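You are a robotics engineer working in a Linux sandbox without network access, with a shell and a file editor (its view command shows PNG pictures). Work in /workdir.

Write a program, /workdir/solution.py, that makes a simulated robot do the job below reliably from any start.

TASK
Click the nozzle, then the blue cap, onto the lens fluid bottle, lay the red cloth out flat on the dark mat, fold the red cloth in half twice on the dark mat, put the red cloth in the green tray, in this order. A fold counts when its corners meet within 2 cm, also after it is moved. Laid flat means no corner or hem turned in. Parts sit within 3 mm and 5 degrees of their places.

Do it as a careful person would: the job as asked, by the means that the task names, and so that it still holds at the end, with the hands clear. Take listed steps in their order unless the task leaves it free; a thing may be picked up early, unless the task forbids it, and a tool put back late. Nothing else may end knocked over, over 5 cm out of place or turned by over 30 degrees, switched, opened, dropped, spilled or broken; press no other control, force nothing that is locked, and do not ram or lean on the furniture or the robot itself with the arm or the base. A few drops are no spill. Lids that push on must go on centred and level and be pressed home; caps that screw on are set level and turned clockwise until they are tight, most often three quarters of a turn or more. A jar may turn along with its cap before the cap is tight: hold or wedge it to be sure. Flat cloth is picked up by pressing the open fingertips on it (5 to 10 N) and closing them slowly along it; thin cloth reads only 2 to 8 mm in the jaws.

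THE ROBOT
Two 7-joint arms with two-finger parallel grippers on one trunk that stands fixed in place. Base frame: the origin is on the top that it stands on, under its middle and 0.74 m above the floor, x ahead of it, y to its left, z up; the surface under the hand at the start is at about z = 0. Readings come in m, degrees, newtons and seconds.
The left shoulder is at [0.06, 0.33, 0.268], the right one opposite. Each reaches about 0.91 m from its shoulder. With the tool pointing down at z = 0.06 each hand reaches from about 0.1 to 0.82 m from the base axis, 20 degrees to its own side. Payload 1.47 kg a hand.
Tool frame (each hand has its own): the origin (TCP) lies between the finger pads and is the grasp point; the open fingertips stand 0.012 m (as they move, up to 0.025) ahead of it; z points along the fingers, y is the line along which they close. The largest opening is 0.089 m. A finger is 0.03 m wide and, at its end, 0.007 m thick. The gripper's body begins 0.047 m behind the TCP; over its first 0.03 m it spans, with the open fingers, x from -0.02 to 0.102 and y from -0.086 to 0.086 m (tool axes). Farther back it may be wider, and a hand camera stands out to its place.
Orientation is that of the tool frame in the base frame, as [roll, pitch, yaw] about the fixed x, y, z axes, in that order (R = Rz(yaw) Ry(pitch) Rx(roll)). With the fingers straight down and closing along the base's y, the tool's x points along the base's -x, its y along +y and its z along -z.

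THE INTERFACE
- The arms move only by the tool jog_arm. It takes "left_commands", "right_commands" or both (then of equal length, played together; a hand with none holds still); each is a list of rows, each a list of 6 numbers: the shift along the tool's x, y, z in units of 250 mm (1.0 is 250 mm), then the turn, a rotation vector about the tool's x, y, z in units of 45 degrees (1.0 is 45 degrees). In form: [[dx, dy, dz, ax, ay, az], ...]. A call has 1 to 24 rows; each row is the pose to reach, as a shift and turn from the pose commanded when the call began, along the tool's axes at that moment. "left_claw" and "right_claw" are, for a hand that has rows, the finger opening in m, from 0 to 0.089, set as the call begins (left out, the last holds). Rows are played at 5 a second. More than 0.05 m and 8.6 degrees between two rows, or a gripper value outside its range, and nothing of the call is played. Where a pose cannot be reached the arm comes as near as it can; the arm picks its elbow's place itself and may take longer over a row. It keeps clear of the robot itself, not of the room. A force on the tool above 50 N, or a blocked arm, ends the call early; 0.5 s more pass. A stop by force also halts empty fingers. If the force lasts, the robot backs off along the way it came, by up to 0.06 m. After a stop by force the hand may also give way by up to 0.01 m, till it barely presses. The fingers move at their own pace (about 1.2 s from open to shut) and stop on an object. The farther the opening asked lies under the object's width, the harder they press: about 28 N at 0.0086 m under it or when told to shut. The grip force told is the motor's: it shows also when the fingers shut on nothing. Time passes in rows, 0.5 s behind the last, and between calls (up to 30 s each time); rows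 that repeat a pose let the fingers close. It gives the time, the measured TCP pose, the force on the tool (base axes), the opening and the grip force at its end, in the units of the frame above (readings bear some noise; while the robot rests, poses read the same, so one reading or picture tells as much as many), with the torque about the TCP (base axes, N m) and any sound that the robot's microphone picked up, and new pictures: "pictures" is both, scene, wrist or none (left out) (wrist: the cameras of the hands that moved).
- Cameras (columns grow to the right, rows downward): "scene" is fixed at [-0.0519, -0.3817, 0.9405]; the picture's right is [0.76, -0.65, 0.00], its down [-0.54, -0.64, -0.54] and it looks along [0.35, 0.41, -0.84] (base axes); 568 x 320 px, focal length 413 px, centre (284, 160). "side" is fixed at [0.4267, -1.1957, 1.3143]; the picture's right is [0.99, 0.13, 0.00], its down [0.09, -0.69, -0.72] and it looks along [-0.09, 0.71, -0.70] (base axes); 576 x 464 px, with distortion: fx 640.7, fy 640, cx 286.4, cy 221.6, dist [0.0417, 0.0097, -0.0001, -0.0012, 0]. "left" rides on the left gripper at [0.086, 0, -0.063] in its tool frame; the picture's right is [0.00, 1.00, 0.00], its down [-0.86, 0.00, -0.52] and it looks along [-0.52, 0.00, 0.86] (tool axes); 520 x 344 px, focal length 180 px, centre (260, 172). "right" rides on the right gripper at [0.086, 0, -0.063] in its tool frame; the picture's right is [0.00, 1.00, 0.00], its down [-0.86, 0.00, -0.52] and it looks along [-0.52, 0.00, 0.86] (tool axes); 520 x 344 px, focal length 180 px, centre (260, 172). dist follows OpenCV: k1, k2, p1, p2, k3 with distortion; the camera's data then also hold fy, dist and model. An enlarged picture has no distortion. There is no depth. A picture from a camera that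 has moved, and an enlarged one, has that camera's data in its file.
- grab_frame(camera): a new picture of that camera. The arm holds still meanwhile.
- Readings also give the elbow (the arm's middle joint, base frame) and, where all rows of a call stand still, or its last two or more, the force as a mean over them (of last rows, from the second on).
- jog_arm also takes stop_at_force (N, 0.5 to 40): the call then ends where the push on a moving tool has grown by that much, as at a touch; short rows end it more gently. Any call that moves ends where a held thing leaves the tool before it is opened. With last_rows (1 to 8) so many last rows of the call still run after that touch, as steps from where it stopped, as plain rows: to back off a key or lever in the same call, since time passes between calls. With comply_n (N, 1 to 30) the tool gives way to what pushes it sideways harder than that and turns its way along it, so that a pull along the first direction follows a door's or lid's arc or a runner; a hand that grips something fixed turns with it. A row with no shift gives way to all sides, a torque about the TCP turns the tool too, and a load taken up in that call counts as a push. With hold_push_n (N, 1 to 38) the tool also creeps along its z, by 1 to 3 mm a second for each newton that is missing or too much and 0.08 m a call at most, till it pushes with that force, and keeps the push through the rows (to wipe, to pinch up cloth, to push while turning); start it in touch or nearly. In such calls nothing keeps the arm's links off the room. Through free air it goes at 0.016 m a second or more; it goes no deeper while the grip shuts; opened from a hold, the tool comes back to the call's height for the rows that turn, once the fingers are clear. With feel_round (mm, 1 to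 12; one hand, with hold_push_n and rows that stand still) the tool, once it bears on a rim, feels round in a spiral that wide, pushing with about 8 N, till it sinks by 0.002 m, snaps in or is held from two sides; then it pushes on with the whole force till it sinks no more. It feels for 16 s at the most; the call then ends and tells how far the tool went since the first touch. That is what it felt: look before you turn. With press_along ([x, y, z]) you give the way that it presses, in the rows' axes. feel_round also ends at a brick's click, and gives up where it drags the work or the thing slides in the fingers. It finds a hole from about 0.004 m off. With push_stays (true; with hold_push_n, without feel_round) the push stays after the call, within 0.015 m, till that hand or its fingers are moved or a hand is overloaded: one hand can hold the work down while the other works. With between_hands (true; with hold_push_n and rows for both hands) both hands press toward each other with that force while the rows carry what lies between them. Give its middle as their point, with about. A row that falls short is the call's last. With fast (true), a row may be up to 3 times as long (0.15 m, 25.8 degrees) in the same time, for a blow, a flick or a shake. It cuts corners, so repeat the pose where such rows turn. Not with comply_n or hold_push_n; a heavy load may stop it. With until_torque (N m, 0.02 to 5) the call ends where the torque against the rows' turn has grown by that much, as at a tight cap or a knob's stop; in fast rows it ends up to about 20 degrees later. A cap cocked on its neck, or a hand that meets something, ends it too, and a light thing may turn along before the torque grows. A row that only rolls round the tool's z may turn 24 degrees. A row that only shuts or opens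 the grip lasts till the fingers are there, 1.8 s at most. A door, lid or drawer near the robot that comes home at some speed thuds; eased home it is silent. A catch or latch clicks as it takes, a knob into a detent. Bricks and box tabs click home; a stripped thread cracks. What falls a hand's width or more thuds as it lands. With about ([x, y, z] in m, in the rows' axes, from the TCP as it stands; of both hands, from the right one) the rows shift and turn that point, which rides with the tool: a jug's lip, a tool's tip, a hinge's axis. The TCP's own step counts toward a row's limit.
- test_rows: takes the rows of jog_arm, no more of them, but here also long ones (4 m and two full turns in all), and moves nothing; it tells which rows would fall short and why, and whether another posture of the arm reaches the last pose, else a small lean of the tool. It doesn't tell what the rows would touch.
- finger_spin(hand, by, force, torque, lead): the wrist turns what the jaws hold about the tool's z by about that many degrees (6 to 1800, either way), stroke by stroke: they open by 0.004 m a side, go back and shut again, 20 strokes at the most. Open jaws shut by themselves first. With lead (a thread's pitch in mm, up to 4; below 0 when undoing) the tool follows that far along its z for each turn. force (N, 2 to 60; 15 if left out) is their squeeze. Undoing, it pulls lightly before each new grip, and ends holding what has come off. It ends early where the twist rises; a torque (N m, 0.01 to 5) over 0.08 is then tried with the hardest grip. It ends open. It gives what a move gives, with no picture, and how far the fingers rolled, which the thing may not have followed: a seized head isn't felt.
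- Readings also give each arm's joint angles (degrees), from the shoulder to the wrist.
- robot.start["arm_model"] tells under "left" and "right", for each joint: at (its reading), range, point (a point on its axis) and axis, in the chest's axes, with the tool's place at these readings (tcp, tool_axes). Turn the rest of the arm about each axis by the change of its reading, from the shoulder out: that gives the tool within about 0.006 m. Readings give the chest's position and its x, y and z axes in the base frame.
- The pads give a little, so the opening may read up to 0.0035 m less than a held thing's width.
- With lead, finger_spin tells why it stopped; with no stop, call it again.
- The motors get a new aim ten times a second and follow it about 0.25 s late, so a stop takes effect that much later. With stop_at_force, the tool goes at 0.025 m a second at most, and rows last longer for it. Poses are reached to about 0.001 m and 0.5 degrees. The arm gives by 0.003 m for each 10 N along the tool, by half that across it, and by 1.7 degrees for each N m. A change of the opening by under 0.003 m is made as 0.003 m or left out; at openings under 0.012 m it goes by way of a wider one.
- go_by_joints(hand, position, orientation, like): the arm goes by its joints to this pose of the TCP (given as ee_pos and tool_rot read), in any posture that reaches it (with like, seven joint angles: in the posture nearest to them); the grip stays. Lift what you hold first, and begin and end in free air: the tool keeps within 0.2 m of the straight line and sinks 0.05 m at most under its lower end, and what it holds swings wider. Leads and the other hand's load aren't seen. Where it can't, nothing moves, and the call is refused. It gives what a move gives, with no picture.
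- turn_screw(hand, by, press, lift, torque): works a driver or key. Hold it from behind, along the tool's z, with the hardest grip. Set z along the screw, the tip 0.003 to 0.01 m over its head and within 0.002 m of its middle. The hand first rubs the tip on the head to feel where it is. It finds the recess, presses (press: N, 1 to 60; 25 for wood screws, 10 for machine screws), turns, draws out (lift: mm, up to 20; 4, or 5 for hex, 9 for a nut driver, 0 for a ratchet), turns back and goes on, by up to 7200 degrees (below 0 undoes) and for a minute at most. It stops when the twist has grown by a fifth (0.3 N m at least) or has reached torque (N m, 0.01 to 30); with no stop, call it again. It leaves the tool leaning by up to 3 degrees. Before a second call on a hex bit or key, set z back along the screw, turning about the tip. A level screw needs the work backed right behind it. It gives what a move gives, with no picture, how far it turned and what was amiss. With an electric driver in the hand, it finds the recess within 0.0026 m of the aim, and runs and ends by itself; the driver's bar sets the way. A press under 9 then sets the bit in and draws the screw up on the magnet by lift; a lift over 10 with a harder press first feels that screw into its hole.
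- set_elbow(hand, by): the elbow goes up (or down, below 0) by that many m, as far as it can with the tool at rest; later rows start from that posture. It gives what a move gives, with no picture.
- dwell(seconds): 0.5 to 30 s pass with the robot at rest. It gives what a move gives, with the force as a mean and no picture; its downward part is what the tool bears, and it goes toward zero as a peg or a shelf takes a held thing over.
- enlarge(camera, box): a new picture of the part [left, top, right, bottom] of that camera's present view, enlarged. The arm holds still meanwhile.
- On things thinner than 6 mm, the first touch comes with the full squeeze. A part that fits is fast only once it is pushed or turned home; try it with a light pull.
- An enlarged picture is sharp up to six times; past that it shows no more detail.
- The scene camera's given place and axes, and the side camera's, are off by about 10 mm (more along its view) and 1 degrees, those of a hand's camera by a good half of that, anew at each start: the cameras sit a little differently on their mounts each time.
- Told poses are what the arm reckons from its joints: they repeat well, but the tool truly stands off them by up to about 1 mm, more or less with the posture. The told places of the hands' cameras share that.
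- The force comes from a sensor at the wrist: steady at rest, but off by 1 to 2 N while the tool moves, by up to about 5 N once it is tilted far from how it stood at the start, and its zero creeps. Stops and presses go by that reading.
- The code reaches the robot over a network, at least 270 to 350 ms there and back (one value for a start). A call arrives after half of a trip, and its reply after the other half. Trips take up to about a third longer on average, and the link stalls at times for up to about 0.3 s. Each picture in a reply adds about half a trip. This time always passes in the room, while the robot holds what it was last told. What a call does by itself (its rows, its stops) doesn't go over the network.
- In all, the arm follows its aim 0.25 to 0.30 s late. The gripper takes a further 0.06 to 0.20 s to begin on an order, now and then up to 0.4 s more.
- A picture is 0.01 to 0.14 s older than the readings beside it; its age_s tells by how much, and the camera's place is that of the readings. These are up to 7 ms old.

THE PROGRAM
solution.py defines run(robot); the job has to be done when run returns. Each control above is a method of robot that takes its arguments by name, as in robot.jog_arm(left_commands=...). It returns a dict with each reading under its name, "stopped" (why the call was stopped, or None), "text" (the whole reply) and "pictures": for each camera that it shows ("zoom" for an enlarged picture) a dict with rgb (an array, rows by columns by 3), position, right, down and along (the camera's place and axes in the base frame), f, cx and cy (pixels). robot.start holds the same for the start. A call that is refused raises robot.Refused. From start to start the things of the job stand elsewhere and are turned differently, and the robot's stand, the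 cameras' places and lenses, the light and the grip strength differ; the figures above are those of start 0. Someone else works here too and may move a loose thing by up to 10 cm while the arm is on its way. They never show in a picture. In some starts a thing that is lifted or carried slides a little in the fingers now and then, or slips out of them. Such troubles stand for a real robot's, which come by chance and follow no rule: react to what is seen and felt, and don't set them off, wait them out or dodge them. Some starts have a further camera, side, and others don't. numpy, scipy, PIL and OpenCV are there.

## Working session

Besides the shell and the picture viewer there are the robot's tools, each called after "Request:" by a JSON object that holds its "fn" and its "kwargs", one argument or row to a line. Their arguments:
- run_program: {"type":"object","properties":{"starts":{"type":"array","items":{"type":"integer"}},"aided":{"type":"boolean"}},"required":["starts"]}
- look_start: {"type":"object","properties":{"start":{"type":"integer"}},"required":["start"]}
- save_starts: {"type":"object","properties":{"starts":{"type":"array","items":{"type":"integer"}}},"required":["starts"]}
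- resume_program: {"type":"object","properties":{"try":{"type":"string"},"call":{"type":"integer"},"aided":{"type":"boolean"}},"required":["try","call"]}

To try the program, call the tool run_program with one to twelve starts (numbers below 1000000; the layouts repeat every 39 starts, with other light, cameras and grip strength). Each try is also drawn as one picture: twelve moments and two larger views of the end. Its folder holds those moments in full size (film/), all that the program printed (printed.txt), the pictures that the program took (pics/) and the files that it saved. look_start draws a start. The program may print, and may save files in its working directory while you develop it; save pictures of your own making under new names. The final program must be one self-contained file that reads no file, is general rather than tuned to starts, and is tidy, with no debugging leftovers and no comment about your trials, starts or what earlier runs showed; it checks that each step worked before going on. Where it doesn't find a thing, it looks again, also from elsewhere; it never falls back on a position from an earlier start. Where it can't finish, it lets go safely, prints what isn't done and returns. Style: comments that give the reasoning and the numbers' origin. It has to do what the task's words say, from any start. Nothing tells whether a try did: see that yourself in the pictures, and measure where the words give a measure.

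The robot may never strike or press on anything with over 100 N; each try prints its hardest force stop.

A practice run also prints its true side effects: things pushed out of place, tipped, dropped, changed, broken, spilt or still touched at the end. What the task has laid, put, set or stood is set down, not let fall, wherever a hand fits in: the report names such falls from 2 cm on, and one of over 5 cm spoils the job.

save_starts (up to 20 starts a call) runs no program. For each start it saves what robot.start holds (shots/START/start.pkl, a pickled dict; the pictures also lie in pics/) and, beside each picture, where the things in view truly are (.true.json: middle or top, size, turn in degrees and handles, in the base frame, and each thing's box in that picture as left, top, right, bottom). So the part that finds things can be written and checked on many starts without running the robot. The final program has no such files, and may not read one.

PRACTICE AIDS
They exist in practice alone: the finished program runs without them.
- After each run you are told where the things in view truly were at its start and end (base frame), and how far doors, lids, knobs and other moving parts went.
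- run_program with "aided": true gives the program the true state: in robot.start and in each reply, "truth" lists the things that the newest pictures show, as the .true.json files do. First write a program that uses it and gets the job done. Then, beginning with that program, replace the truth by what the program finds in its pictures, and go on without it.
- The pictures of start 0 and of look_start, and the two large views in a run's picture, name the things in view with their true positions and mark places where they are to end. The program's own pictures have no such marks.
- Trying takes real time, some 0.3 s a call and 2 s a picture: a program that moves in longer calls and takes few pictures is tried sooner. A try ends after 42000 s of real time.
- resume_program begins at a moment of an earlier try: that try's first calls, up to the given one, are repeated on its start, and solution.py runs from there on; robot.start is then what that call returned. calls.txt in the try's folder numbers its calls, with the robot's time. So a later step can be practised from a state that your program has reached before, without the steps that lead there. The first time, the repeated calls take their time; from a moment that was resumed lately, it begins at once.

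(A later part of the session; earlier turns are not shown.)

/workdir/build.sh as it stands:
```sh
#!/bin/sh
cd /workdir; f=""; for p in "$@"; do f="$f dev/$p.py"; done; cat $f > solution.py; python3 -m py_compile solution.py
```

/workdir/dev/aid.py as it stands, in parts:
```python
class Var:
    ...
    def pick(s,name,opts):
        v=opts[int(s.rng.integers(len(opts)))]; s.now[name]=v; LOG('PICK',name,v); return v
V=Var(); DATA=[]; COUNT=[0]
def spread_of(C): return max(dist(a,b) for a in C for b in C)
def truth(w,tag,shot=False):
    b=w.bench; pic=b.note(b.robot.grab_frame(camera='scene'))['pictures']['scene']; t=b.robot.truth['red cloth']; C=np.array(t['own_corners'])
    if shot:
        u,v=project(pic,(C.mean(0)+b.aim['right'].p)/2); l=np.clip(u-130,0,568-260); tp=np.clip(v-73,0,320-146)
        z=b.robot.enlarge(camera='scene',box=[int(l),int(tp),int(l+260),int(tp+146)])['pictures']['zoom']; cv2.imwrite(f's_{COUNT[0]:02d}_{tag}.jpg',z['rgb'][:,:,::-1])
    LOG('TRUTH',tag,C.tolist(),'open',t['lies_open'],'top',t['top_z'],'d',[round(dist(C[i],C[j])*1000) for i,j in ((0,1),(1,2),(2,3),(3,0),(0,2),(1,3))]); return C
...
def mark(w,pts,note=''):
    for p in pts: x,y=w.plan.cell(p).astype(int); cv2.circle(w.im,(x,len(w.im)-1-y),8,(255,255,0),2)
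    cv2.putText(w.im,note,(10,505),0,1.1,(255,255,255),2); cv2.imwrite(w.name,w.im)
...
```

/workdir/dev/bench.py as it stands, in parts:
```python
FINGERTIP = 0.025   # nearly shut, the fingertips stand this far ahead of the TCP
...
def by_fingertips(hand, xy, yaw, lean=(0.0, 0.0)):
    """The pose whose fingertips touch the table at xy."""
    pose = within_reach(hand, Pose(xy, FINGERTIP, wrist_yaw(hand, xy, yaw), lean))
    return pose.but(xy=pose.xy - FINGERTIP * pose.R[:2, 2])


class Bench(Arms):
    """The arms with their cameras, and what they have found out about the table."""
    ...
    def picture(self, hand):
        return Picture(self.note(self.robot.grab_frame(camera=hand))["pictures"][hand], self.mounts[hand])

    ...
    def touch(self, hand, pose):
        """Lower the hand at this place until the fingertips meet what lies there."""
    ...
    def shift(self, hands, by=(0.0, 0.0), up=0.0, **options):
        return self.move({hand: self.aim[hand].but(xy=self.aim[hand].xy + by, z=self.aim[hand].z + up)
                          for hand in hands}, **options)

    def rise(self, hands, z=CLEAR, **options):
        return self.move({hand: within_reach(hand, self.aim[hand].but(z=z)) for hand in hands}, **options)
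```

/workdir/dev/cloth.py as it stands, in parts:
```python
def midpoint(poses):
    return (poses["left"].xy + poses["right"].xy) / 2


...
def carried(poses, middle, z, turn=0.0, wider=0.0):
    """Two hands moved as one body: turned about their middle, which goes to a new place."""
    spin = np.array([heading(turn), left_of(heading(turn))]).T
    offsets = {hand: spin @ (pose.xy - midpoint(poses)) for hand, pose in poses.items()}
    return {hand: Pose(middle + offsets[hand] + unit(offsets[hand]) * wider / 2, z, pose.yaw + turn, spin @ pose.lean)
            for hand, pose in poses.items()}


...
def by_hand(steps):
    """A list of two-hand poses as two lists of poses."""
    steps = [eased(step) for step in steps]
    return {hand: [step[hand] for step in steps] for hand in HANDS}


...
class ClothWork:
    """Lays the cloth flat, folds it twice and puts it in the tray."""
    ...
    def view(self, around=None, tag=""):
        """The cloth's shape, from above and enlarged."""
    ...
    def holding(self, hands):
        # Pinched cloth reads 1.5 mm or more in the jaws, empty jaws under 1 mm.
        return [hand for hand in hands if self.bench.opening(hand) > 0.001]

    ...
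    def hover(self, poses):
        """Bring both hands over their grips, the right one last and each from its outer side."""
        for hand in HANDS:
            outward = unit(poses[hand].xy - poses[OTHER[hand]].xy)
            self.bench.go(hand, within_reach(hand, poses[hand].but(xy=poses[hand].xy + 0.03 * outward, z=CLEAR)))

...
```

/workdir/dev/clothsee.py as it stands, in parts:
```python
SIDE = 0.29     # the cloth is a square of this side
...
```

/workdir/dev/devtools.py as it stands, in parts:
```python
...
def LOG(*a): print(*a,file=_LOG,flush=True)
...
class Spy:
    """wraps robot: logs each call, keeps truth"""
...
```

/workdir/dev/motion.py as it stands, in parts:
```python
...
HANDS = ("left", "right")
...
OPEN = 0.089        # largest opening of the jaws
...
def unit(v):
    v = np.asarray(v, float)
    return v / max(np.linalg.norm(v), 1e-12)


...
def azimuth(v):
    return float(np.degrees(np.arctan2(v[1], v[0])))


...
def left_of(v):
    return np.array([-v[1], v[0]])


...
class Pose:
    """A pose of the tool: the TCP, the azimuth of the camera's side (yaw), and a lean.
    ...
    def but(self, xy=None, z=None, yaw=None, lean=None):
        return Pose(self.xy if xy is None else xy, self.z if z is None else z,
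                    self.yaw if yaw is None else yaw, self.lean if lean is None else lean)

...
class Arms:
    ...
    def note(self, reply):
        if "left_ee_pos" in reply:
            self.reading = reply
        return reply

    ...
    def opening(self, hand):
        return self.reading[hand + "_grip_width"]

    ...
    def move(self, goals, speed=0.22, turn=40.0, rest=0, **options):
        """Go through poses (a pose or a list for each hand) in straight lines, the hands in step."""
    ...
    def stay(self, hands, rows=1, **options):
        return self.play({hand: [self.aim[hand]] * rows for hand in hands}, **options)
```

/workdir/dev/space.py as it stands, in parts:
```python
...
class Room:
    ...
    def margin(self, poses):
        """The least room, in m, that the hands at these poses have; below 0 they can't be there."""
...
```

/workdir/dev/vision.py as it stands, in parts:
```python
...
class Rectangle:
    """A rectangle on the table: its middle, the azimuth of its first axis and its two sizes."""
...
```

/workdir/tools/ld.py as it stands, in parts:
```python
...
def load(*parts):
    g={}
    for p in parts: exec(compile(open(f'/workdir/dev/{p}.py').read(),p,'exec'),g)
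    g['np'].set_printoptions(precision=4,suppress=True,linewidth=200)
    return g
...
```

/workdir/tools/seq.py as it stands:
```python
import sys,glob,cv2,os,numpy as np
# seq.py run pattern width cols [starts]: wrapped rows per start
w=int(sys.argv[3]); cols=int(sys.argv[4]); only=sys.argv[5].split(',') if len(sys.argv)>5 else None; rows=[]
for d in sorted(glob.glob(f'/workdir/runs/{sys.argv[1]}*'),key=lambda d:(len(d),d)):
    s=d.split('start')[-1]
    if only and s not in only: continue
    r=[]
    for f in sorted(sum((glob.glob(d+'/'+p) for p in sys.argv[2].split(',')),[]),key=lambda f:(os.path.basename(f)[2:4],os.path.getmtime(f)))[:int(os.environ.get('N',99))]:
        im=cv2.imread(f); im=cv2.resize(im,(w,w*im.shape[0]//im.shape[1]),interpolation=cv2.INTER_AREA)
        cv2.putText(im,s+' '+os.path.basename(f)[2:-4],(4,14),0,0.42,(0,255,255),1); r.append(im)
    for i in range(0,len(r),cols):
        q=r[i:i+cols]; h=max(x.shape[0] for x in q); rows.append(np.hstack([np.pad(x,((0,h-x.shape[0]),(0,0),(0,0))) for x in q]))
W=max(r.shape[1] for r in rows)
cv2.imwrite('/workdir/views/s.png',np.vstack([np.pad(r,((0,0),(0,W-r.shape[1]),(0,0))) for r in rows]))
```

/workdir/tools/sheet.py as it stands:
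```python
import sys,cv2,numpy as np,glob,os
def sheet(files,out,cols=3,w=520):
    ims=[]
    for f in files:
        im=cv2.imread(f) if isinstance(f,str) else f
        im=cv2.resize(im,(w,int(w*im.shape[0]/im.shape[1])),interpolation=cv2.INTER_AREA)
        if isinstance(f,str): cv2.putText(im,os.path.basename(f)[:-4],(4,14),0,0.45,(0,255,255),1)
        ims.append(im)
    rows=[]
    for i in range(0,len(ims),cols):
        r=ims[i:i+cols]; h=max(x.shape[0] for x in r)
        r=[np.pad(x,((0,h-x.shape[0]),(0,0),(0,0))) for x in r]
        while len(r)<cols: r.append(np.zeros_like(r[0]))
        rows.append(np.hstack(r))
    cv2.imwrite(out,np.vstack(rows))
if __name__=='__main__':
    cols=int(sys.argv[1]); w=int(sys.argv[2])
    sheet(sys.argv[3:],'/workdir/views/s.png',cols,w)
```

View /workdir/views/s.png

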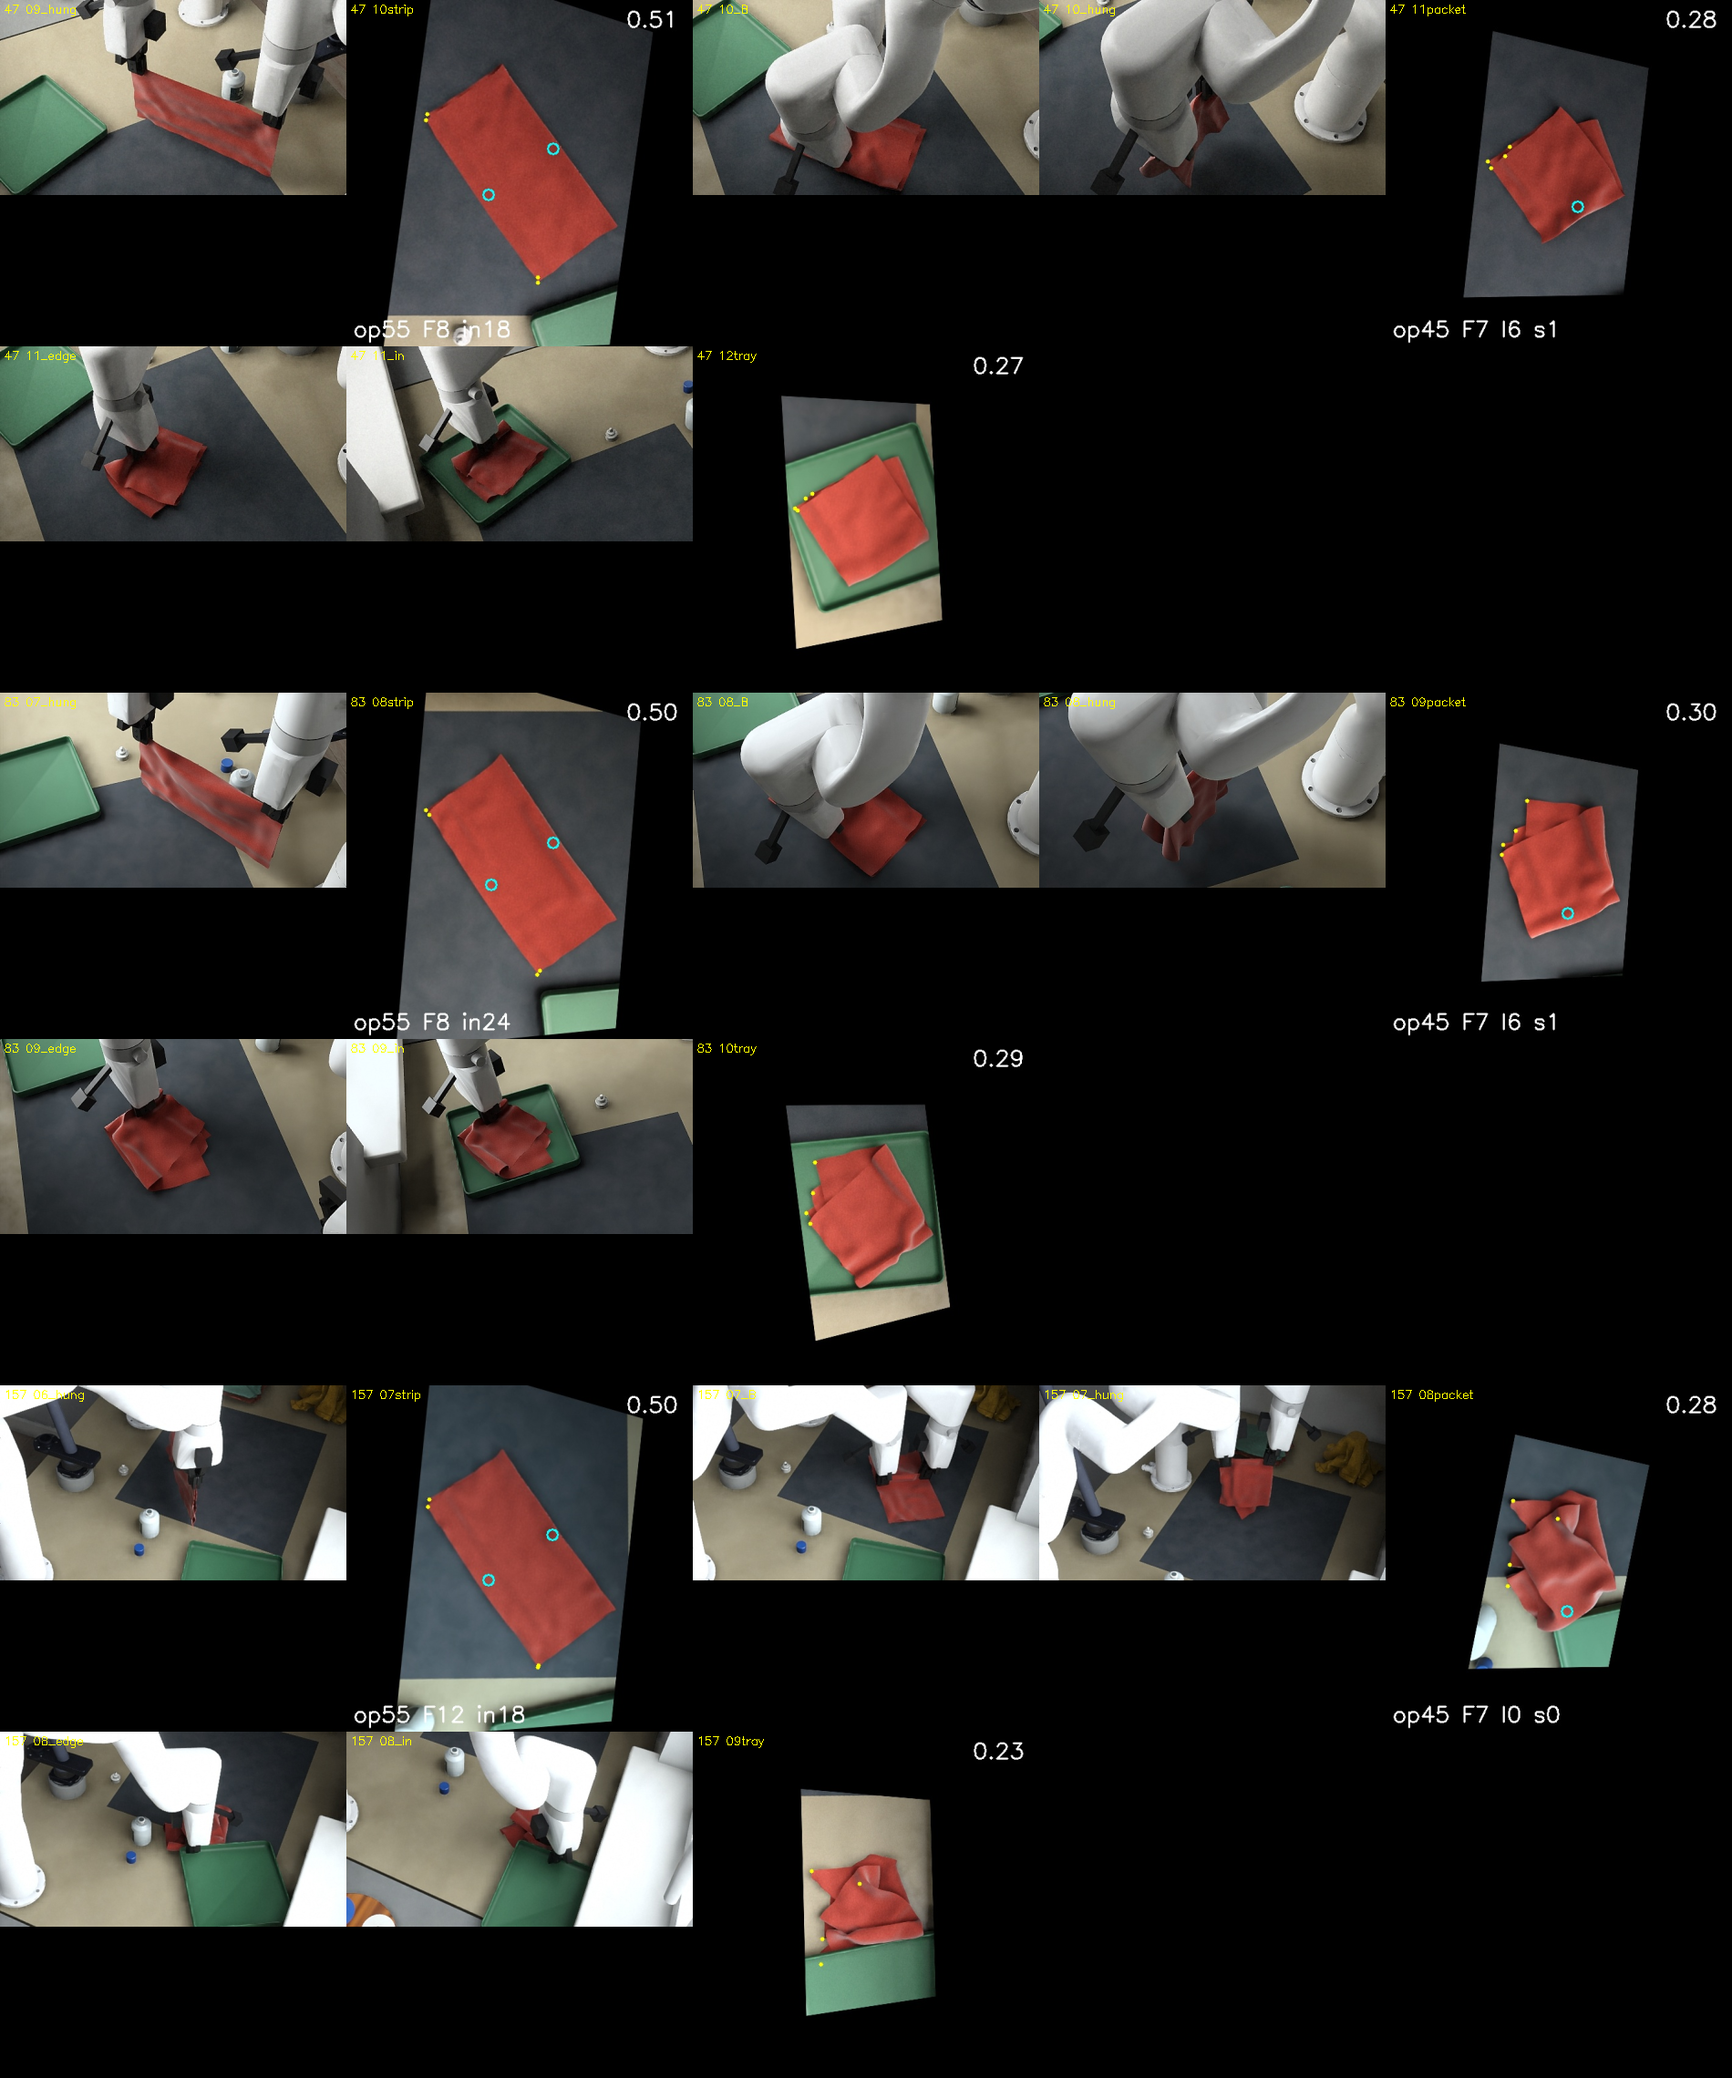

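```bash
cd /workdir
for s in 47 79 122 83 157; do grep -E '^LOOK.*strip' runs/023_start$s/log.txt | cut -c1-200; done; grep -n -A12 "^LOOK 10 strip" runs/023_start47/log.txt | cut -c1-330 | head -40; sed -n 195,215p runs/023_start47/calls.txt | cut -c1-150
```

```text
LOOK 10 strip call 209 t 449.3 area 0.518 open 0.51 top 0.018 sides [143. 301. 148. 294.] miss [-1.  7.  4.  1.] d [8, 296, 9, 296, 303, 290] [(0, 99), (None, 84), (None, 84), (3, 100)]
LOOK 8 strip call 173 t 381.6 area 0.491 open 0.49 top 0.026 sides [125. 299. 152. 292.] miss [-6.  8.  6.  5.] d [11, 292, 9, 294, 289, 297] [(None, 89), (None, 81), (3, 101), (0, 105)]
LOOK 10 strip call 219 t 511.5 area 0.495 open 0.49 top 0.025 sides [122. 298. 149. 291.] miss [-2.  5.  2.  3.] d [9, 293, 5, 295, 295, 293] [(0, 85), (None, 92), (None, 4), (None, 84), (3, 97)]
LOOK 8 strip call 171 t 396.0 area 0.509 open 0.5 top 0.019 sides [142. 298. 145. 296.] miss [-0.  5.  5. -2.] d [12, 290, 7, 296, 298, 287] [(2, 99), (None, 88), (None, 80), (0, 91)]
LOOK 7 strip call 158 t 355.7 area 0.505 open 0.5 top 0.018 sides [142. 300. 146. 288.] miss [-2.  7.  4. -0.] d [12, 292, 4, 298, 300, 290] [(None, 89), (None, 85), (1, 98), (2, 87)]
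223:LOOK 10 strip call 209 t 449.3 area 0.518 open 0.51 top 0.018 sides [143. 301. 148. 294.] miss [-1.  7.  4.  1.] d [8, 296, 9, 296, 303, 290] [(0, 99), (None, 84), (None, 84), (3, 100)]
224-STAGE fold1
225-PICK op 0.055
226-PICK push 8
227-PICK inside 0.018
228-PACKET cost 17 25 [0.4559 0.0846] turn -1
229-FOLD2 room 0.008 flip 180 tilt 8 ridge 35 sides [0.1429 0.3013 0.1483 0.2937]
230-  #210 go_by_joints t452.7 real1040 {'hand': 'left'} | l n0 [0.4796, 0.2017, 0.2001] F[0.1, 0.6, 0.1] w0.0886 g0.0 J[17, 0, -3, 121, 6, 64, 46] 
231-  #211 go_by_joints t457.0 real1043 {'hand': 'right'} | r n0 [0.3328, 0.0978, 0.2003] F[-0.5, 0.0, -0.2] w0.0886 g0.2 J[40, 8, 18, 114, -4, 57, -155] 
232-TRUTH strip [[0.432, -0.017, 0.003], [0.432, -0.009, 0.001], [0.266, 0.236, 0.005], [0.264, 0.227, 0.005]] open 0.51 top 0.018 d [8, 296, 9, 296, 303, 290]
233-  #213 jog_arm t459.5 real1045 {'left_claw': 0.055, 'right_claw': 0.055} | l n5 [0.4546, 0.1831, 0.0501] F[-0.1, 0.4, 0.1] w0.0544 g0.0 J[18, 12, 0, 134, 11, 39, 45] | r n5 [0.3567, 0.1145, 0.0494] F[-0.5, 0.2, -0.2] w0.0544 g0.1 J[43, 26, 14, 115, -11, 38, -152] 
234-  #214 jog_arm t461.7 real1049 {'stop_at_force': 3} | l n9 [0.4553, 0.183, 0.0251] F[0.0, 0.6, 1.4] w0.0544 g0.6 J[18, 16, 0, 134, 12, 35, 44] stopped in row 7 (left hand): the force on the tool changed by as much as was asked; the commanded pose now lies on the row's line, as far along as the tool got
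235-  #215 jog_arm t464.1 real1056 {'stop_at_force': 3} | r n10 [0.3573, 0.1148, 0.0249] F[-0.4, 0.3, 0.8] w0.0544 g0.0 J[44, 29, 13, 115, -12, 35, -151] stopped in row 8 (right hand): the force on the tool changed by as much as was asked; the commanded pose now lies on the row's line, as far along as the tool got
195 423.9 s jog_arm
196 424.3 s grab_frame
197 427.1 s jog_arm
198 429.4 s jog_arm
199 433.3 s jog_arm
200 433.6 s grab_frame
201 435.5 s jog_arm
202 439.0 s jog_arm
203 439.4 s grab_frame
204 441.6 s jog_arm
205 444.4 s go_by_joints
206 446.5 s jog_arm
207 449.3 s go_by_joints
208 449.6 s grab_frame
209 450.3 s enlarge
210 452.7 s go_by_joints
211 457.0 s go_by_joints
212 457.4 s grab_frame
213 459.5 s jog_arm
214 461.7 s jog_arm
215 464.1 s jog_arm
```

```bash
cd /workdir && cat dev/r7.py dev/r6.py; grep -n "calib" dev/x*.py | head; tail -c 600 runs/021_start2/printed.txt; ls runs/calib.pkl -la
```

```text
def run(robot):
    a,S,room=resume(robot,'012_start2')
    a.swing('left',Pose((0.40,0.25),0.3,-20)); a.swing('right',Pose((0.33,-0.2),0.3,30))
    r=Rectangle((0.4053+0.004,0.1127),1.0,(0.146,0.30)); u=r.axes[0]; g={'left':r.middle+u*(r.size[0]/2-0.013),'right':r.middle-u*(r.size[0]/2-0.013)}
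    fold2(a,room,g,-left_of(u),np.array([0.50,-0.06]),{'left':11,'right':11},'f2',lean=4,op=0.06)
    sh=look(a,S,'left',np.array([0.5,0.02]),'2'); C=corners(a,'fold2'); LOG('CALL',a.robot.n)
    r=Rectangle.around(sh.line); v=r.axes[1]
    low_drag(a,room,r.middle-v*r.size[1]/2,v,0.15)
    sh=look(a,S,'right',room.tray.middle,'3'); C=corners(a,'tray')
def run(robot):
    a,S,room=setup(robot)
    flatten(a,S,room,7)
dev/x5.py:16:    mat=find_mat([Picture(p) for _,p in pics]); m,mat,res,_=calibrate(pics,mat); return m,mat
dev/x6.py:85:    S.C=np.array([mat.middle[0]+0.0,y]); LOG('C',S.C); pickle.dump((S.m,mat.middle,mat.yaw,mat.size,S.C),open('calib.pkl','wb'))
dev/x7.py:5:    S=X(); S.F=7; S.m,mid,yaw,size,S.C=pickle.load(open(f'/workdir/runs/{run}/calib.pkl','rb'))
dev/xbase.py:16:    mat=find_mat([Picture(p) for _,p in pics]); m,mat,res,_=calibrate(pics,mat); return m,matls: cannot access 'runs/calib.pkl': No such file or directory
```

```bash
cd /workdir && cat > dev/res.py <<'E'

import glob,os
def resume(robot):
    t=robot.start['time']; run=None
    for d in sorted(glob.glob('/workdir/runs/'+RESUME+'*')):
        if os.path.exists(d+'/calib.pkl') and any(abs(float(l.split()[1])-t)<0.06 and int(l.split()[0]) in CALLS for l in open(d+'/calls.txt') if l[0].isdigit()): run=d
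    b=Bench(Spy(robot)); b.mounts,mid,yaw,size=pickle.load(open(run+'/calib.pkl','rb')); r=b.room; r.mat=Rectangle(mid,yaw,size)
    b.note(b.robot.grab_frame(camera='scene')); T=b.robot.truth
    s=int(run.split('start')[-1])%39
    for f in glob.glob(f'/workdir/shots/{s}/pics/*.true.json'):
        for q in json.load(open(f))['things']: T.setdefault(q['name'],q)
    r.tray=Rectangle(T['green tray']['centre'][:2],T['green tray']['yaw'],(0.222,0.222)); r.things['bottle']=np.array(T['lens fluid bottle']['centre'][:2]); r.things['cloth']=np.array(T['red cloth']['centre'][:2])
    b.parking['left']=Pose((0.26,max(0.48,mid[1]+0.36)),0.28,10); V.rng=np.random.default_rng(time.time_ns()%10**9); LOG('RESUMED',run); return b
def own(w,tag,hands=HANDS,zoom=True):
    b=w.bench
    for h in hands:
        pic=b.picture(h)
        DATA.append(dict(tag=tag,n=COUNT[0],pic=pic.data,mount=b.mounts[h],truth=b.robot.truth['red cloth'],hand=h,aim={k:(p.p,p.yaw,p.lean) for k,p in b.aim.items()}))
        im=b.robot.enlarge(camera=h,box=[160,170,360,302])['pictures']['zoom']['rgb'] if zoom else pic.rgb
        SHOT[0]+=1; cv2.imwrite(f'o_{SHOT[0]:02d}{tag}_{h[0]}.jpg',im[:,:,::-1])
SHOT=[0]
E
cat > dev/r9.py <<'E'
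RESUME='023'; CALLS=(209,171,158,173,219)
def rel(C,e,P): return 'e',((C[:,:2]-P)@e*1000).round(),'u',((C[:,:2]-P)@left_of(e)*1000).round(),'z',(C[:,2]*1000).round()
def scoop(w,poses,e,op,push,steps=4):
    b=w.bench; hands=list(poses)
    b.move({h:p.but(z=0.045) for h,p in poses.items()},claw=op,rest=1)
    for h,p in poses.items(): b.touch(h,p)
    b.stay(hands,3,hold_push_n=push)
    for width in np.linspace(op,0.0055,steps+1)[1:]:
        b.move({h:p.but(xy=p.xy-e*(op-width)/2,z=b.aim[h].z) for h,p in poses.items()},rest=1,hold_push_n=push,claw=width)
    b.stay(hands,claw=0.0); b.shift(hands,up=0.015,speed=0.1,rest=1)
    LOG('SCOOP',[(h,b.opening(h),b.reading[h+'_grasp_force']) for h in hands]); return w.holding(hands)
def run(robot):
    b=resume(robot); w=ClothWork(b); sh=w.view(tag='strip'); C0=sh.C
    edges=(sh.corners+np.roll(sh.corners,-1,axis=0))/2; i=int(np.argmin(edges[:,1]+(sh.sides>0.2)))
    e=unit(edges[i]-edges[i-2]); u=left_of(e)          # left hand on +u (closed edge)
    d,lean,push=V.pick('d',(0.03,0.042,0.056)),V.pick('lean',(0,3)),V.pick('push',(5,9)); op=d+0.007
    S=(sh.line-edges[i])@u; E=(sh.line-edges[i])@e; band=(E>-0.06)&(E<-0.015)
    su={'left':np.median(S[band&(S>0)])-0.015,'right':np.median(S[band&(S<0)])+0.018}
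    hem={h:edges[i]+u*s+e*E[np.abs(S-s)<0.015].max() for h,s in su.items()}
    poses={h:by_fingertips(h,hem[h]+e*(0.007-op/2),azimuth(u)+(0 if h=='left' else 180),-e*lean+u*(-12 if h=='left' else 0)) for h in HANDS}
    LOG('ROOM',b.room.margin(poses),'e',azimuth(e)); mark(w,[p.xy for p in poses.values()],'d%.0f l%d F%d'%(d*1000,lean,push))
    held=np.argsort(-(C0[:,:2]@e))[:2]; free=[k for k in range(4) if k not in held]; order=[*held,*free]
    LOG('BEFORE',*rel(C0[order],e,edges[i]))
    w.hover(poses); scoop(w,poses,e,op,push); own(w,'scoop')
    C=truth(w,'scooped'); LOG('SCOOPED',*rel(C[order],e,edges[i]))
    g={h:b.aim[h].but(lean=u*(-12 if h=='left' else 0)) for h in HANDS}; m0=midpoint(g)
    P=m0+e*0.0+u*0.03; at=lambda h,t,du=0:carried(g,P+e*h+u*du,t+FINGERTIP)
    b.move(by_hand([at(-0.03,0.06)]),speed=0.12,rest=1); C=truth(w,'lift'); LOG('LIFTED',*rel(C[order],e,P)); own(w,'lift',('right',))
    b.move(by_hand([at(-0.12,SIDE-d+0.02),at(0.02,SIDE-d+0.02)]),speed=0.15,rest=4); C=truth(w,'hung',shot=True); LOG('HUNG',*rel(C[order],e,P))
    b.move(by_hand([at(-0.01,SIDE-d-0.01),at(-0.25,0.08)]),speed=0.12,rest=1); C=truth(w,'laid',shot=True); LOG('LAID',*rel(C[order],e,P))
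    b.move(by_hand([at(-0.16,0.095)]),speed=0.1,rest=1); C=truth(w,'top'); LOG('TOP',*rel(C[order],e,P)); own(w,'top',zoom=False)
    q=C[free,:2].mean(0)-P; h0=q@e; du=q@u-((C0[held,:2].mean(0)-m0)@u)
    b.move(by_hand([at(h0-0.085,0.07,du*0.7),at(h0-d-0.005,0.025,du),at(h0-d,0.008,du)]),speed=0.08,rest=1); C=truth(w,'placed',shot=True); LOG('PLACED',*rel(C[order],e,P),'hand',h0-d); own(w,'placed',('right',))
    r=V.pick('rel',('open','brush'))
    if r=='open':
        b.move(by_hand([at(h0-d/2+0.003,0.008,du)]),speed=0.04,rest=1,claw=op)
    else:
        b.move(by_hand([at(h0-d+0.014,0.008,du)]),speed=0.04,rest=1,claw=0.032); b.move(by_hand([at(h0+0.025,0.01,du)]),speed=0.05)
    C=truth(w,'opened'); LOG('OPENED',*rel(C[order],e,P)); own(w,'opened',('right',))
    b.shift(HANDS,up=0.05,speed=0.1); b.rise(HANDS,claw=OPEN)
    sh=w.view(tag='packet'); LOG('PACKET',*rel(sh.C[order],e,P),'spread %.0f'%(1000*spread_of(sh.C))); pickle.dump(DATA,open('data.pkl','wb'))
    for l in open('log.txt'):
        if l.startswith(('PICK','SCOOP','BEFORE','PACKET','PLACED')): print(l.strip()[:150])
E
./build.sh motion vision space clothsee bench cloth fold2x devtools aid aid2 res r9
```

```text
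(no output)
```

Request:
{"fn": "resume_program", "kwargs": {
  "try": "023_start47",
  "call": 209,
  "aided": true
}}

```text
start 47: the program crashed; ended at 447 s after 0 calls; force stops 0; side effects: none; picture: runs/024_start47/film.png
truly, at the start (base frame, m): lens fluid bottle middle [0.139, -0.046, 0.037], turned -142.0 degrees; white dropper nozzle middle [0.319, -0.095, 0.014], turned 142.0 degrees; blue dropper cap middle [0.101, -0.147, 0.01], turned -180.0 degrees; red cloth middle [0.303, -0.299, 0.016], its own corners [[0.217, -0.235, 0.01], [0.269, -0.281, 0.001], [0.283, -0.427, 0.001], [0.428, -0.292, 0.001]], 31% lying open; dark mat top [0.405, 0.18, 0.0], turned 90.0 degrees; cloth tray top [0.548, -0.123, 0.004], turned -74.0 degrees; green tray middle [0.548, -0.123, 0.011], turned -74.0 degrees; pegged wooden platter middle [0.305, -0.62, 0.019], turned -90.0 degrees
truly, at the end (base frame, m): lens fluid bottle middle [0.139, -0.046, 0.037], turned -142.0 degrees; white dropper nozzle middle [0.319, -0.095, 0.014], turned 142.0 degrees; blue dropper cap middle [0.101, -0.147, 0.01], turned -180.0 degrees; red cloth middle [0.403, 0.15, 0.003], its own corners [[0.431, -0.013, 0.003], [0.435, -0.007, 0.001], [0.265, 0.235, 0.004], [0.262, 0.23, 0.005]], 51% lying open; dark mat top [0.405, 0.18, 0.0], turned 90.0 degrees; cloth tray top [0.557, -0.136, 0.004], turned -71.0 degrees; green tray middle [0.557, -0.136, 0.011], turned -71.0 degrees
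Traceback (most recent call last):
  File "solution.py", line 1259, in run
    b=resume(robot); w=ClothWork(b); sh=w.view(tag='strip'); C0=sh.C
  File "solution.py", line 1232, in resume
    b=Bench(Spy(robot)); b.mounts,mid,yaw,size=pickle.load(open(run+'/calib.pkl','rb')); r=b.room; r.mat=Rectangle(mid,yaw,size)
                                                                ~~~^~~~~~~~~~~~~
TypeError: unsupported operand type(s) for +: 'NoneType' and 'str'
```

Request:
{"fn": "resume_program", "kwargs": {
  "try": "023_start157",
  "call": 158,
  "aided": true
}}

```text
start 157: the program ran to its end; ended at 419 s after 50 calls; force stops 0; side effects: none; picture: runs/025_start157/film.png
truly, at the start (base frame, m): lens fluid bottle middle [0.261, -0.082, 0.037], turned -107.0 degrees; white dropper nozzle middle [0.107, 0.08, 0.014], turned 165.0 degrees; blue dropper cap middle [0.266, -0.152, 0.01], turned 27.0 degrees; red cloth middle [0.202, -0.256, 0.014], its own corners [[0.13, -0.196, 0.002], [0.093, -0.235, 0.001], [0.185, -0.386, 0.001], [0.312, -0.322, 0.001]], 29% lying open; dark mat top [0.355, 0.23, 0.0], turned 90.0 degrees; cloth tray top [0.499, -0.165, 0.004], turned -78.0 degrees; green tray middle [0.499, -0.165, 0.011], turned -78.0 degrees
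truly, at the end (base frame, m): lens fluid bottle middle [0.261, -0.082, 0.037], turned -107.0 degrees; white dropper nozzle middle [0.107, 0.08, 0.014], turned 165.0 degrees; blue dropper cap middle [0.266, -0.152, 0.01], turned 27.0 degrees; red cloth middle [0.442, 0.169, 0.005], its own corners [[0.453, 0.051, 0.001], [0.426, 0.112, 0.001], [0.438, 0.094, 0.023], [0.436, 0.106, 0.008]], 31% lying open; dark mat top [0.355, 0.23, 0.0], turned 90.0 degrees; cloth tray top [0.499, -0.165, 0.004], turned -78.0 degrees; green tray middle [0.499, -0.165, 0.011], turned -78.0 degrees; pegged wooden platter middle [0.255, -0.57, 0.019], turned -90.0 degrees
PICK d 0.042
PICK lean 3
PICK push 5
BEFORE e [   3.    1. -297. -289.] u [-71. -69. -60. -68.] z [4. 1. 1. 6.]
SCOOP [('left', 0.0029, 28.2), ('right', 0.0072, 28.0)]
SCOOPED e [ -33.  -36. -296. -288.] u [-63. -62. -62. -70.] z [47.  4.  1.  7.]
PLACED e [-94. -81. -25. -85.] u [-59. -49. -72. -59.] z [40.  7.  1.  1.] hand -0.09654848003023934
PICK rel open
PACKET e [-39. -50.   5. -61.] u [-55. -50. -67. -54.] z [23.  8.  1.  1.] spread 67
```

```bash
cd /workdir; ls -ld --time-style=full-iso runs/02[4-9]*/log.txt runs/02[4-9]*/solution.py
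```

```text
-rw-r--r-- 1 agent agent     0 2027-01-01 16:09:58.140204442 +0000 runs/024_start47/log.txt
-rw-r--r-- 1 agent agent 69050 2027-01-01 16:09:56.868411864 +0000 runs/024_start47/solution.py
-rw-r--r-- 1 agent agent  7806 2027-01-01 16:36:12.227133917 +0000 runs/025_start157/log.txt
-rw-r--r-- 1 agent agent 69050 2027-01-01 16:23:12.402878194 +0000 runs/025_start157/solution.py
```

```bash
cd /workdir; grep -vE '^(TRUTH|  #)' runs/025_start157/log.txt | cut -c1-200; grep -E '^  #' runs/025_start157/log.txt | sed -n 4,18p | cut -c1-260; python3 tools/sheet.py 4 470 $(ls -tr runs/025_start157/[osv]_*.jpg)
```

```text
RESUMED /workdir/runs/023_start157
LOOK 1 strip call 4 t 358.1 area 0.505 open 0.5 top 0.018 sides [142. 299. 146. 288.] miss [-1.  7.  4.  0.] d [12, 292, 4, 298, 300, 290] [(2, 88), (None, 90), (None, 85), (1, 103)]
PICK d 0.042
PICK lean 3
PICK push 5
ROOM -0.031398378318438724 e -54.97497519562773
BEFORE e [   3.    1. -297. -289.] u [-71. -69. -60. -68.] z [4. 1. 1. 6.]
SCOOP [('left', 0.0029, 28.2), ('right', 0.0072, 28.0)]
SCOOPED e [ -33.  -36. -296. -288.] u [-63. -62. -62. -70.] z [47.  4.  1.  7.]
LIFTED e [ -25.  -26. -251. -241.] u [ -68.  -68. -104. -110.] z [93. 50.  1.  7.]
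HUNG e [25. 26. 17.  0.] u [-68. -66. -74. -84.] z [301. 257.   1.  11.]
LAID e [-243. -245.  -24.  -85.] u [-71. -68. -70. -61.] z [113.  69.   1.   1.]
TOP e [-154. -155.  -24.  -85.] u [-69. -67. -70. -61.] z [128.  85.   1.   1.]
PLACED e [-94. -81. -25. -85.] u [-59. -49. -72. -59.] z [40.  7.  1.  1.] hand -0.09654848003023934
PICK rel open
OPENED e [-48. -49.   5. -61.] u [-56. -50. -66. -54.] z [33.  7.  1.  1.]
LOOK 2 packet call 50 t 418.0 area 0.308 open 0.31 top 0.023 sides [172. 170. 134. 173.] miss [16.  6.  6. -1.] d [67, 31, 19, 58, 51, 14] [(0, 97), (None, 90), (None, 119), (None, 90), (None, 99)]
PACKET e [-39. -50.   5. -61.] u [-55. -50. -67. -54.] z [23.  8.  1.  1.] spread 67
  #7 jog_arm t368.1 real612 {'left_claw': 0.049, 'right_claw': 0.049} | l n5 [0.5397, 0.0924, 0.0447] F[0.1, -0.5, -0.2] w0.0488 g0.2 J[22, 32, 1, 103, 10, 54, 52] | r n5 [0.4486, 0.0242, 0.0451] F[0.6, 0.6, -0.1] w0.0488 g0.0 J[31, 26, 11, 116, -3, 39, -172] 
  #8 jog_arm t370.0 real614 {'stop_at_force': 3} | l n8 [0.5398, 0.0925, 0.0266] F[-0.2, -0.3, 0.5] w0.0488 g0.1 J[22, 34, 1, 103, 10, 52, 51] stopped in row 6 (left hand): the force on the tool changed by as much as was asked; the commanded pose now lies on t
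  #9 jog_arm t372.0 real618 {'stop_at_force': 3} | r n8 [0.4481, 0.024, 0.025] F[0.3, 0.6, 1.0] w0.0488 g0.0 J[28, 29, 14, 116, -6, 36, -170] stopped in row 6 (right hand): the force on the tool changed by as much as was asked; the commanded pose now lies on t
  #10 jog_arm t373.5 real621 {'hold_push_n': 5} | l n3 [0.5411, 0.0905, 0.0253] F[-0.3, -1.2, 5.8] w0.0496 g1.5 J[22, 34, 1, 103, 10, 51, 51] | r n3 [0.4485, 0.0236, 0.0245] F[-1.1, -1.3, 5.5] w0.0492 g0.9 J[29, 29, 13, 116, -6, 36, -170] 
  #11 jog_arm t374.8 real625 {'hold_push_n': 5, 'left_claw': 0.038125, 'right_claw': 0.038125} | l n2 [0.5378, 0.096, 0.0274] F[1.6, -3.6, 5.8] w0.0372 g2.2 J[22, 34, 1, 104, 10, 51, 51] | r n2 [0.4474, 0.0286, 0.0258] F[2.5, -2.2, 5.3] w0.0372 g2.1 J[29, 29, 
  #12 jog_arm t376.4 real629 {'hold_push_n': 5, 'left_claw': 0.02725, 'right_claw': 0.02725} | l n2 [0.5342, 0.1022, 0.0281] F[-0.4, -0.5, 0.0] w0.0249 g0.0 J[22, 33, 1, 105, 10, 51, 51] | r n2 [0.4413, 0.0351, 0.0265] F[0.7, 0.2, 1.5] w0.026 g0.2 J[29, 29, 14
  #13 jog_arm t377.7 real634 {'hold_push_n': 5, 'left_claw': 0.016375, 'right_claw': 0.016375} | l n2 [0.5317, 0.1054, 0.0276] F[0.5, -1.7, 3.8] w0.0141 g0.6 J[21, 32, 1, 107, 10, 50, 50] | r n2 [0.4405, 0.0384, 0.0268] F[0.3, -0.2, 5.1] w0.0163 g0.2 J[30, 29,
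  #14 jog_arm t379.7 real643 {'hold_push_n': 5, 'left_claw': 0.0055, 'right_claw': 0.0055} | l n2 [0.5278, 0.111, 0.0274] F[-0.1, -1.4, 3.9] w0.0044 g1.6 J[21, 32, 1, 107, 10, 51, 50] | r n2 [0.4369, 0.0423, 0.027] F[1.8, 0.9, 4.6] w0.0101 g17.9 J[30, 29, 14, 
  #15 jog_arm t381.1 real649 {'left_claw': 0.0, 'right_claw': 0.0} | l n1 [0.5273, 0.1112, 0.0274] F[-0.6, -0.8, 4.9] w0.0029 g28.1 J[21, 32, 1, 107, 10, 51, 50] | r n1 [0.4364, 0.0429, 0.027] F[1.5, 1.5, 4.5] w0.0084 g28.1 J[30, 29, 14, 115, -7, 36, -166] 
  #16 jog_arm t382.4 real655 {} | l n2 [0.5264, 0.1112, 0.0394] F[-0.1, -0.8, -0.4] w0.0029 g28.2 J[21, 30, 1, 107, 10, 53, 50] | r n2 [0.4352, 0.0411, 0.0391] F[0.9, 0.9, -0.3] w0.0072 g28.0 J[30, 27, 14, 115, -6, 38, -167] 
  #22 jog_arm t386.3 real670 {} | l n4 [0.5332, 0.1534, 0.0846] F[-0.1, -0.5, -0.6] w0.0029 g28.0 J[17, 22, 0, 112, 12, 54, 44] | r n4 [0.4423, 0.0833, 0.085] F[0.7, 0.6, -0.1] w0.0072 g28.2 J[34, 28, 15, 104, -9, 49, -162] 
  #26 jog_arm t391.8 real693 {} | l n17 [0.5624, 0.1129, 0.2927] F[0.1, -0.5, -0.4] w0.0029 g28.4 J[18, 20, 2, 80, 9, 87, 53] | r n17 [0.4717, 0.0421, 0.2927] F[0.6, 0.7, -0.2] w0.0072 g27.7 J[28, 16, 17, 87, -5, 78, -170] 
  #29 jog_arm t396.6 real716 {} | l n15 [0.4057, 0.333, 0.1046] F[-0.4, -0.9, -0.4] w0.0029 g27.9 J[5, -5, -9, 143, 7, 52, 26] | r n15 [0.3156, 0.2605, 0.1053] F[1.5, 1.2, -0.2] w0.0072 g27.2 J[51, 39, 19, 87, -12, 52, -142] 
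  #32 jog_arm t399.7 real732 {} | l n6 [0.4586, 0.2595, 0.1193] F[-0.7, -0.7, -0.4] w0.0029 g27.7 J[10, 3, -4, 131, 10, 55, 34] | r n6 [0.3678, 0.1881, 0.1202] F[1.3, 1.0, -0.1] w0.0072 g27.9 J[45, 31, 17, 95, -9, 53, -150] 
  #36 jog_arm t403.9 real751 {} | l n10 [0.5027, 0.2129, 0.0324] F[-0.5, -0.5, 0.3] w0.0029 g27.7 J[12, 22, -1, 123, 13, 44, 36] | r n10 [0.4113, 0.1431, 0.0332] F[1.0, 0.9, 0.0] w0.0072 g27.9 J[41, 38, 14, 98, -13, 45, -153] 
```

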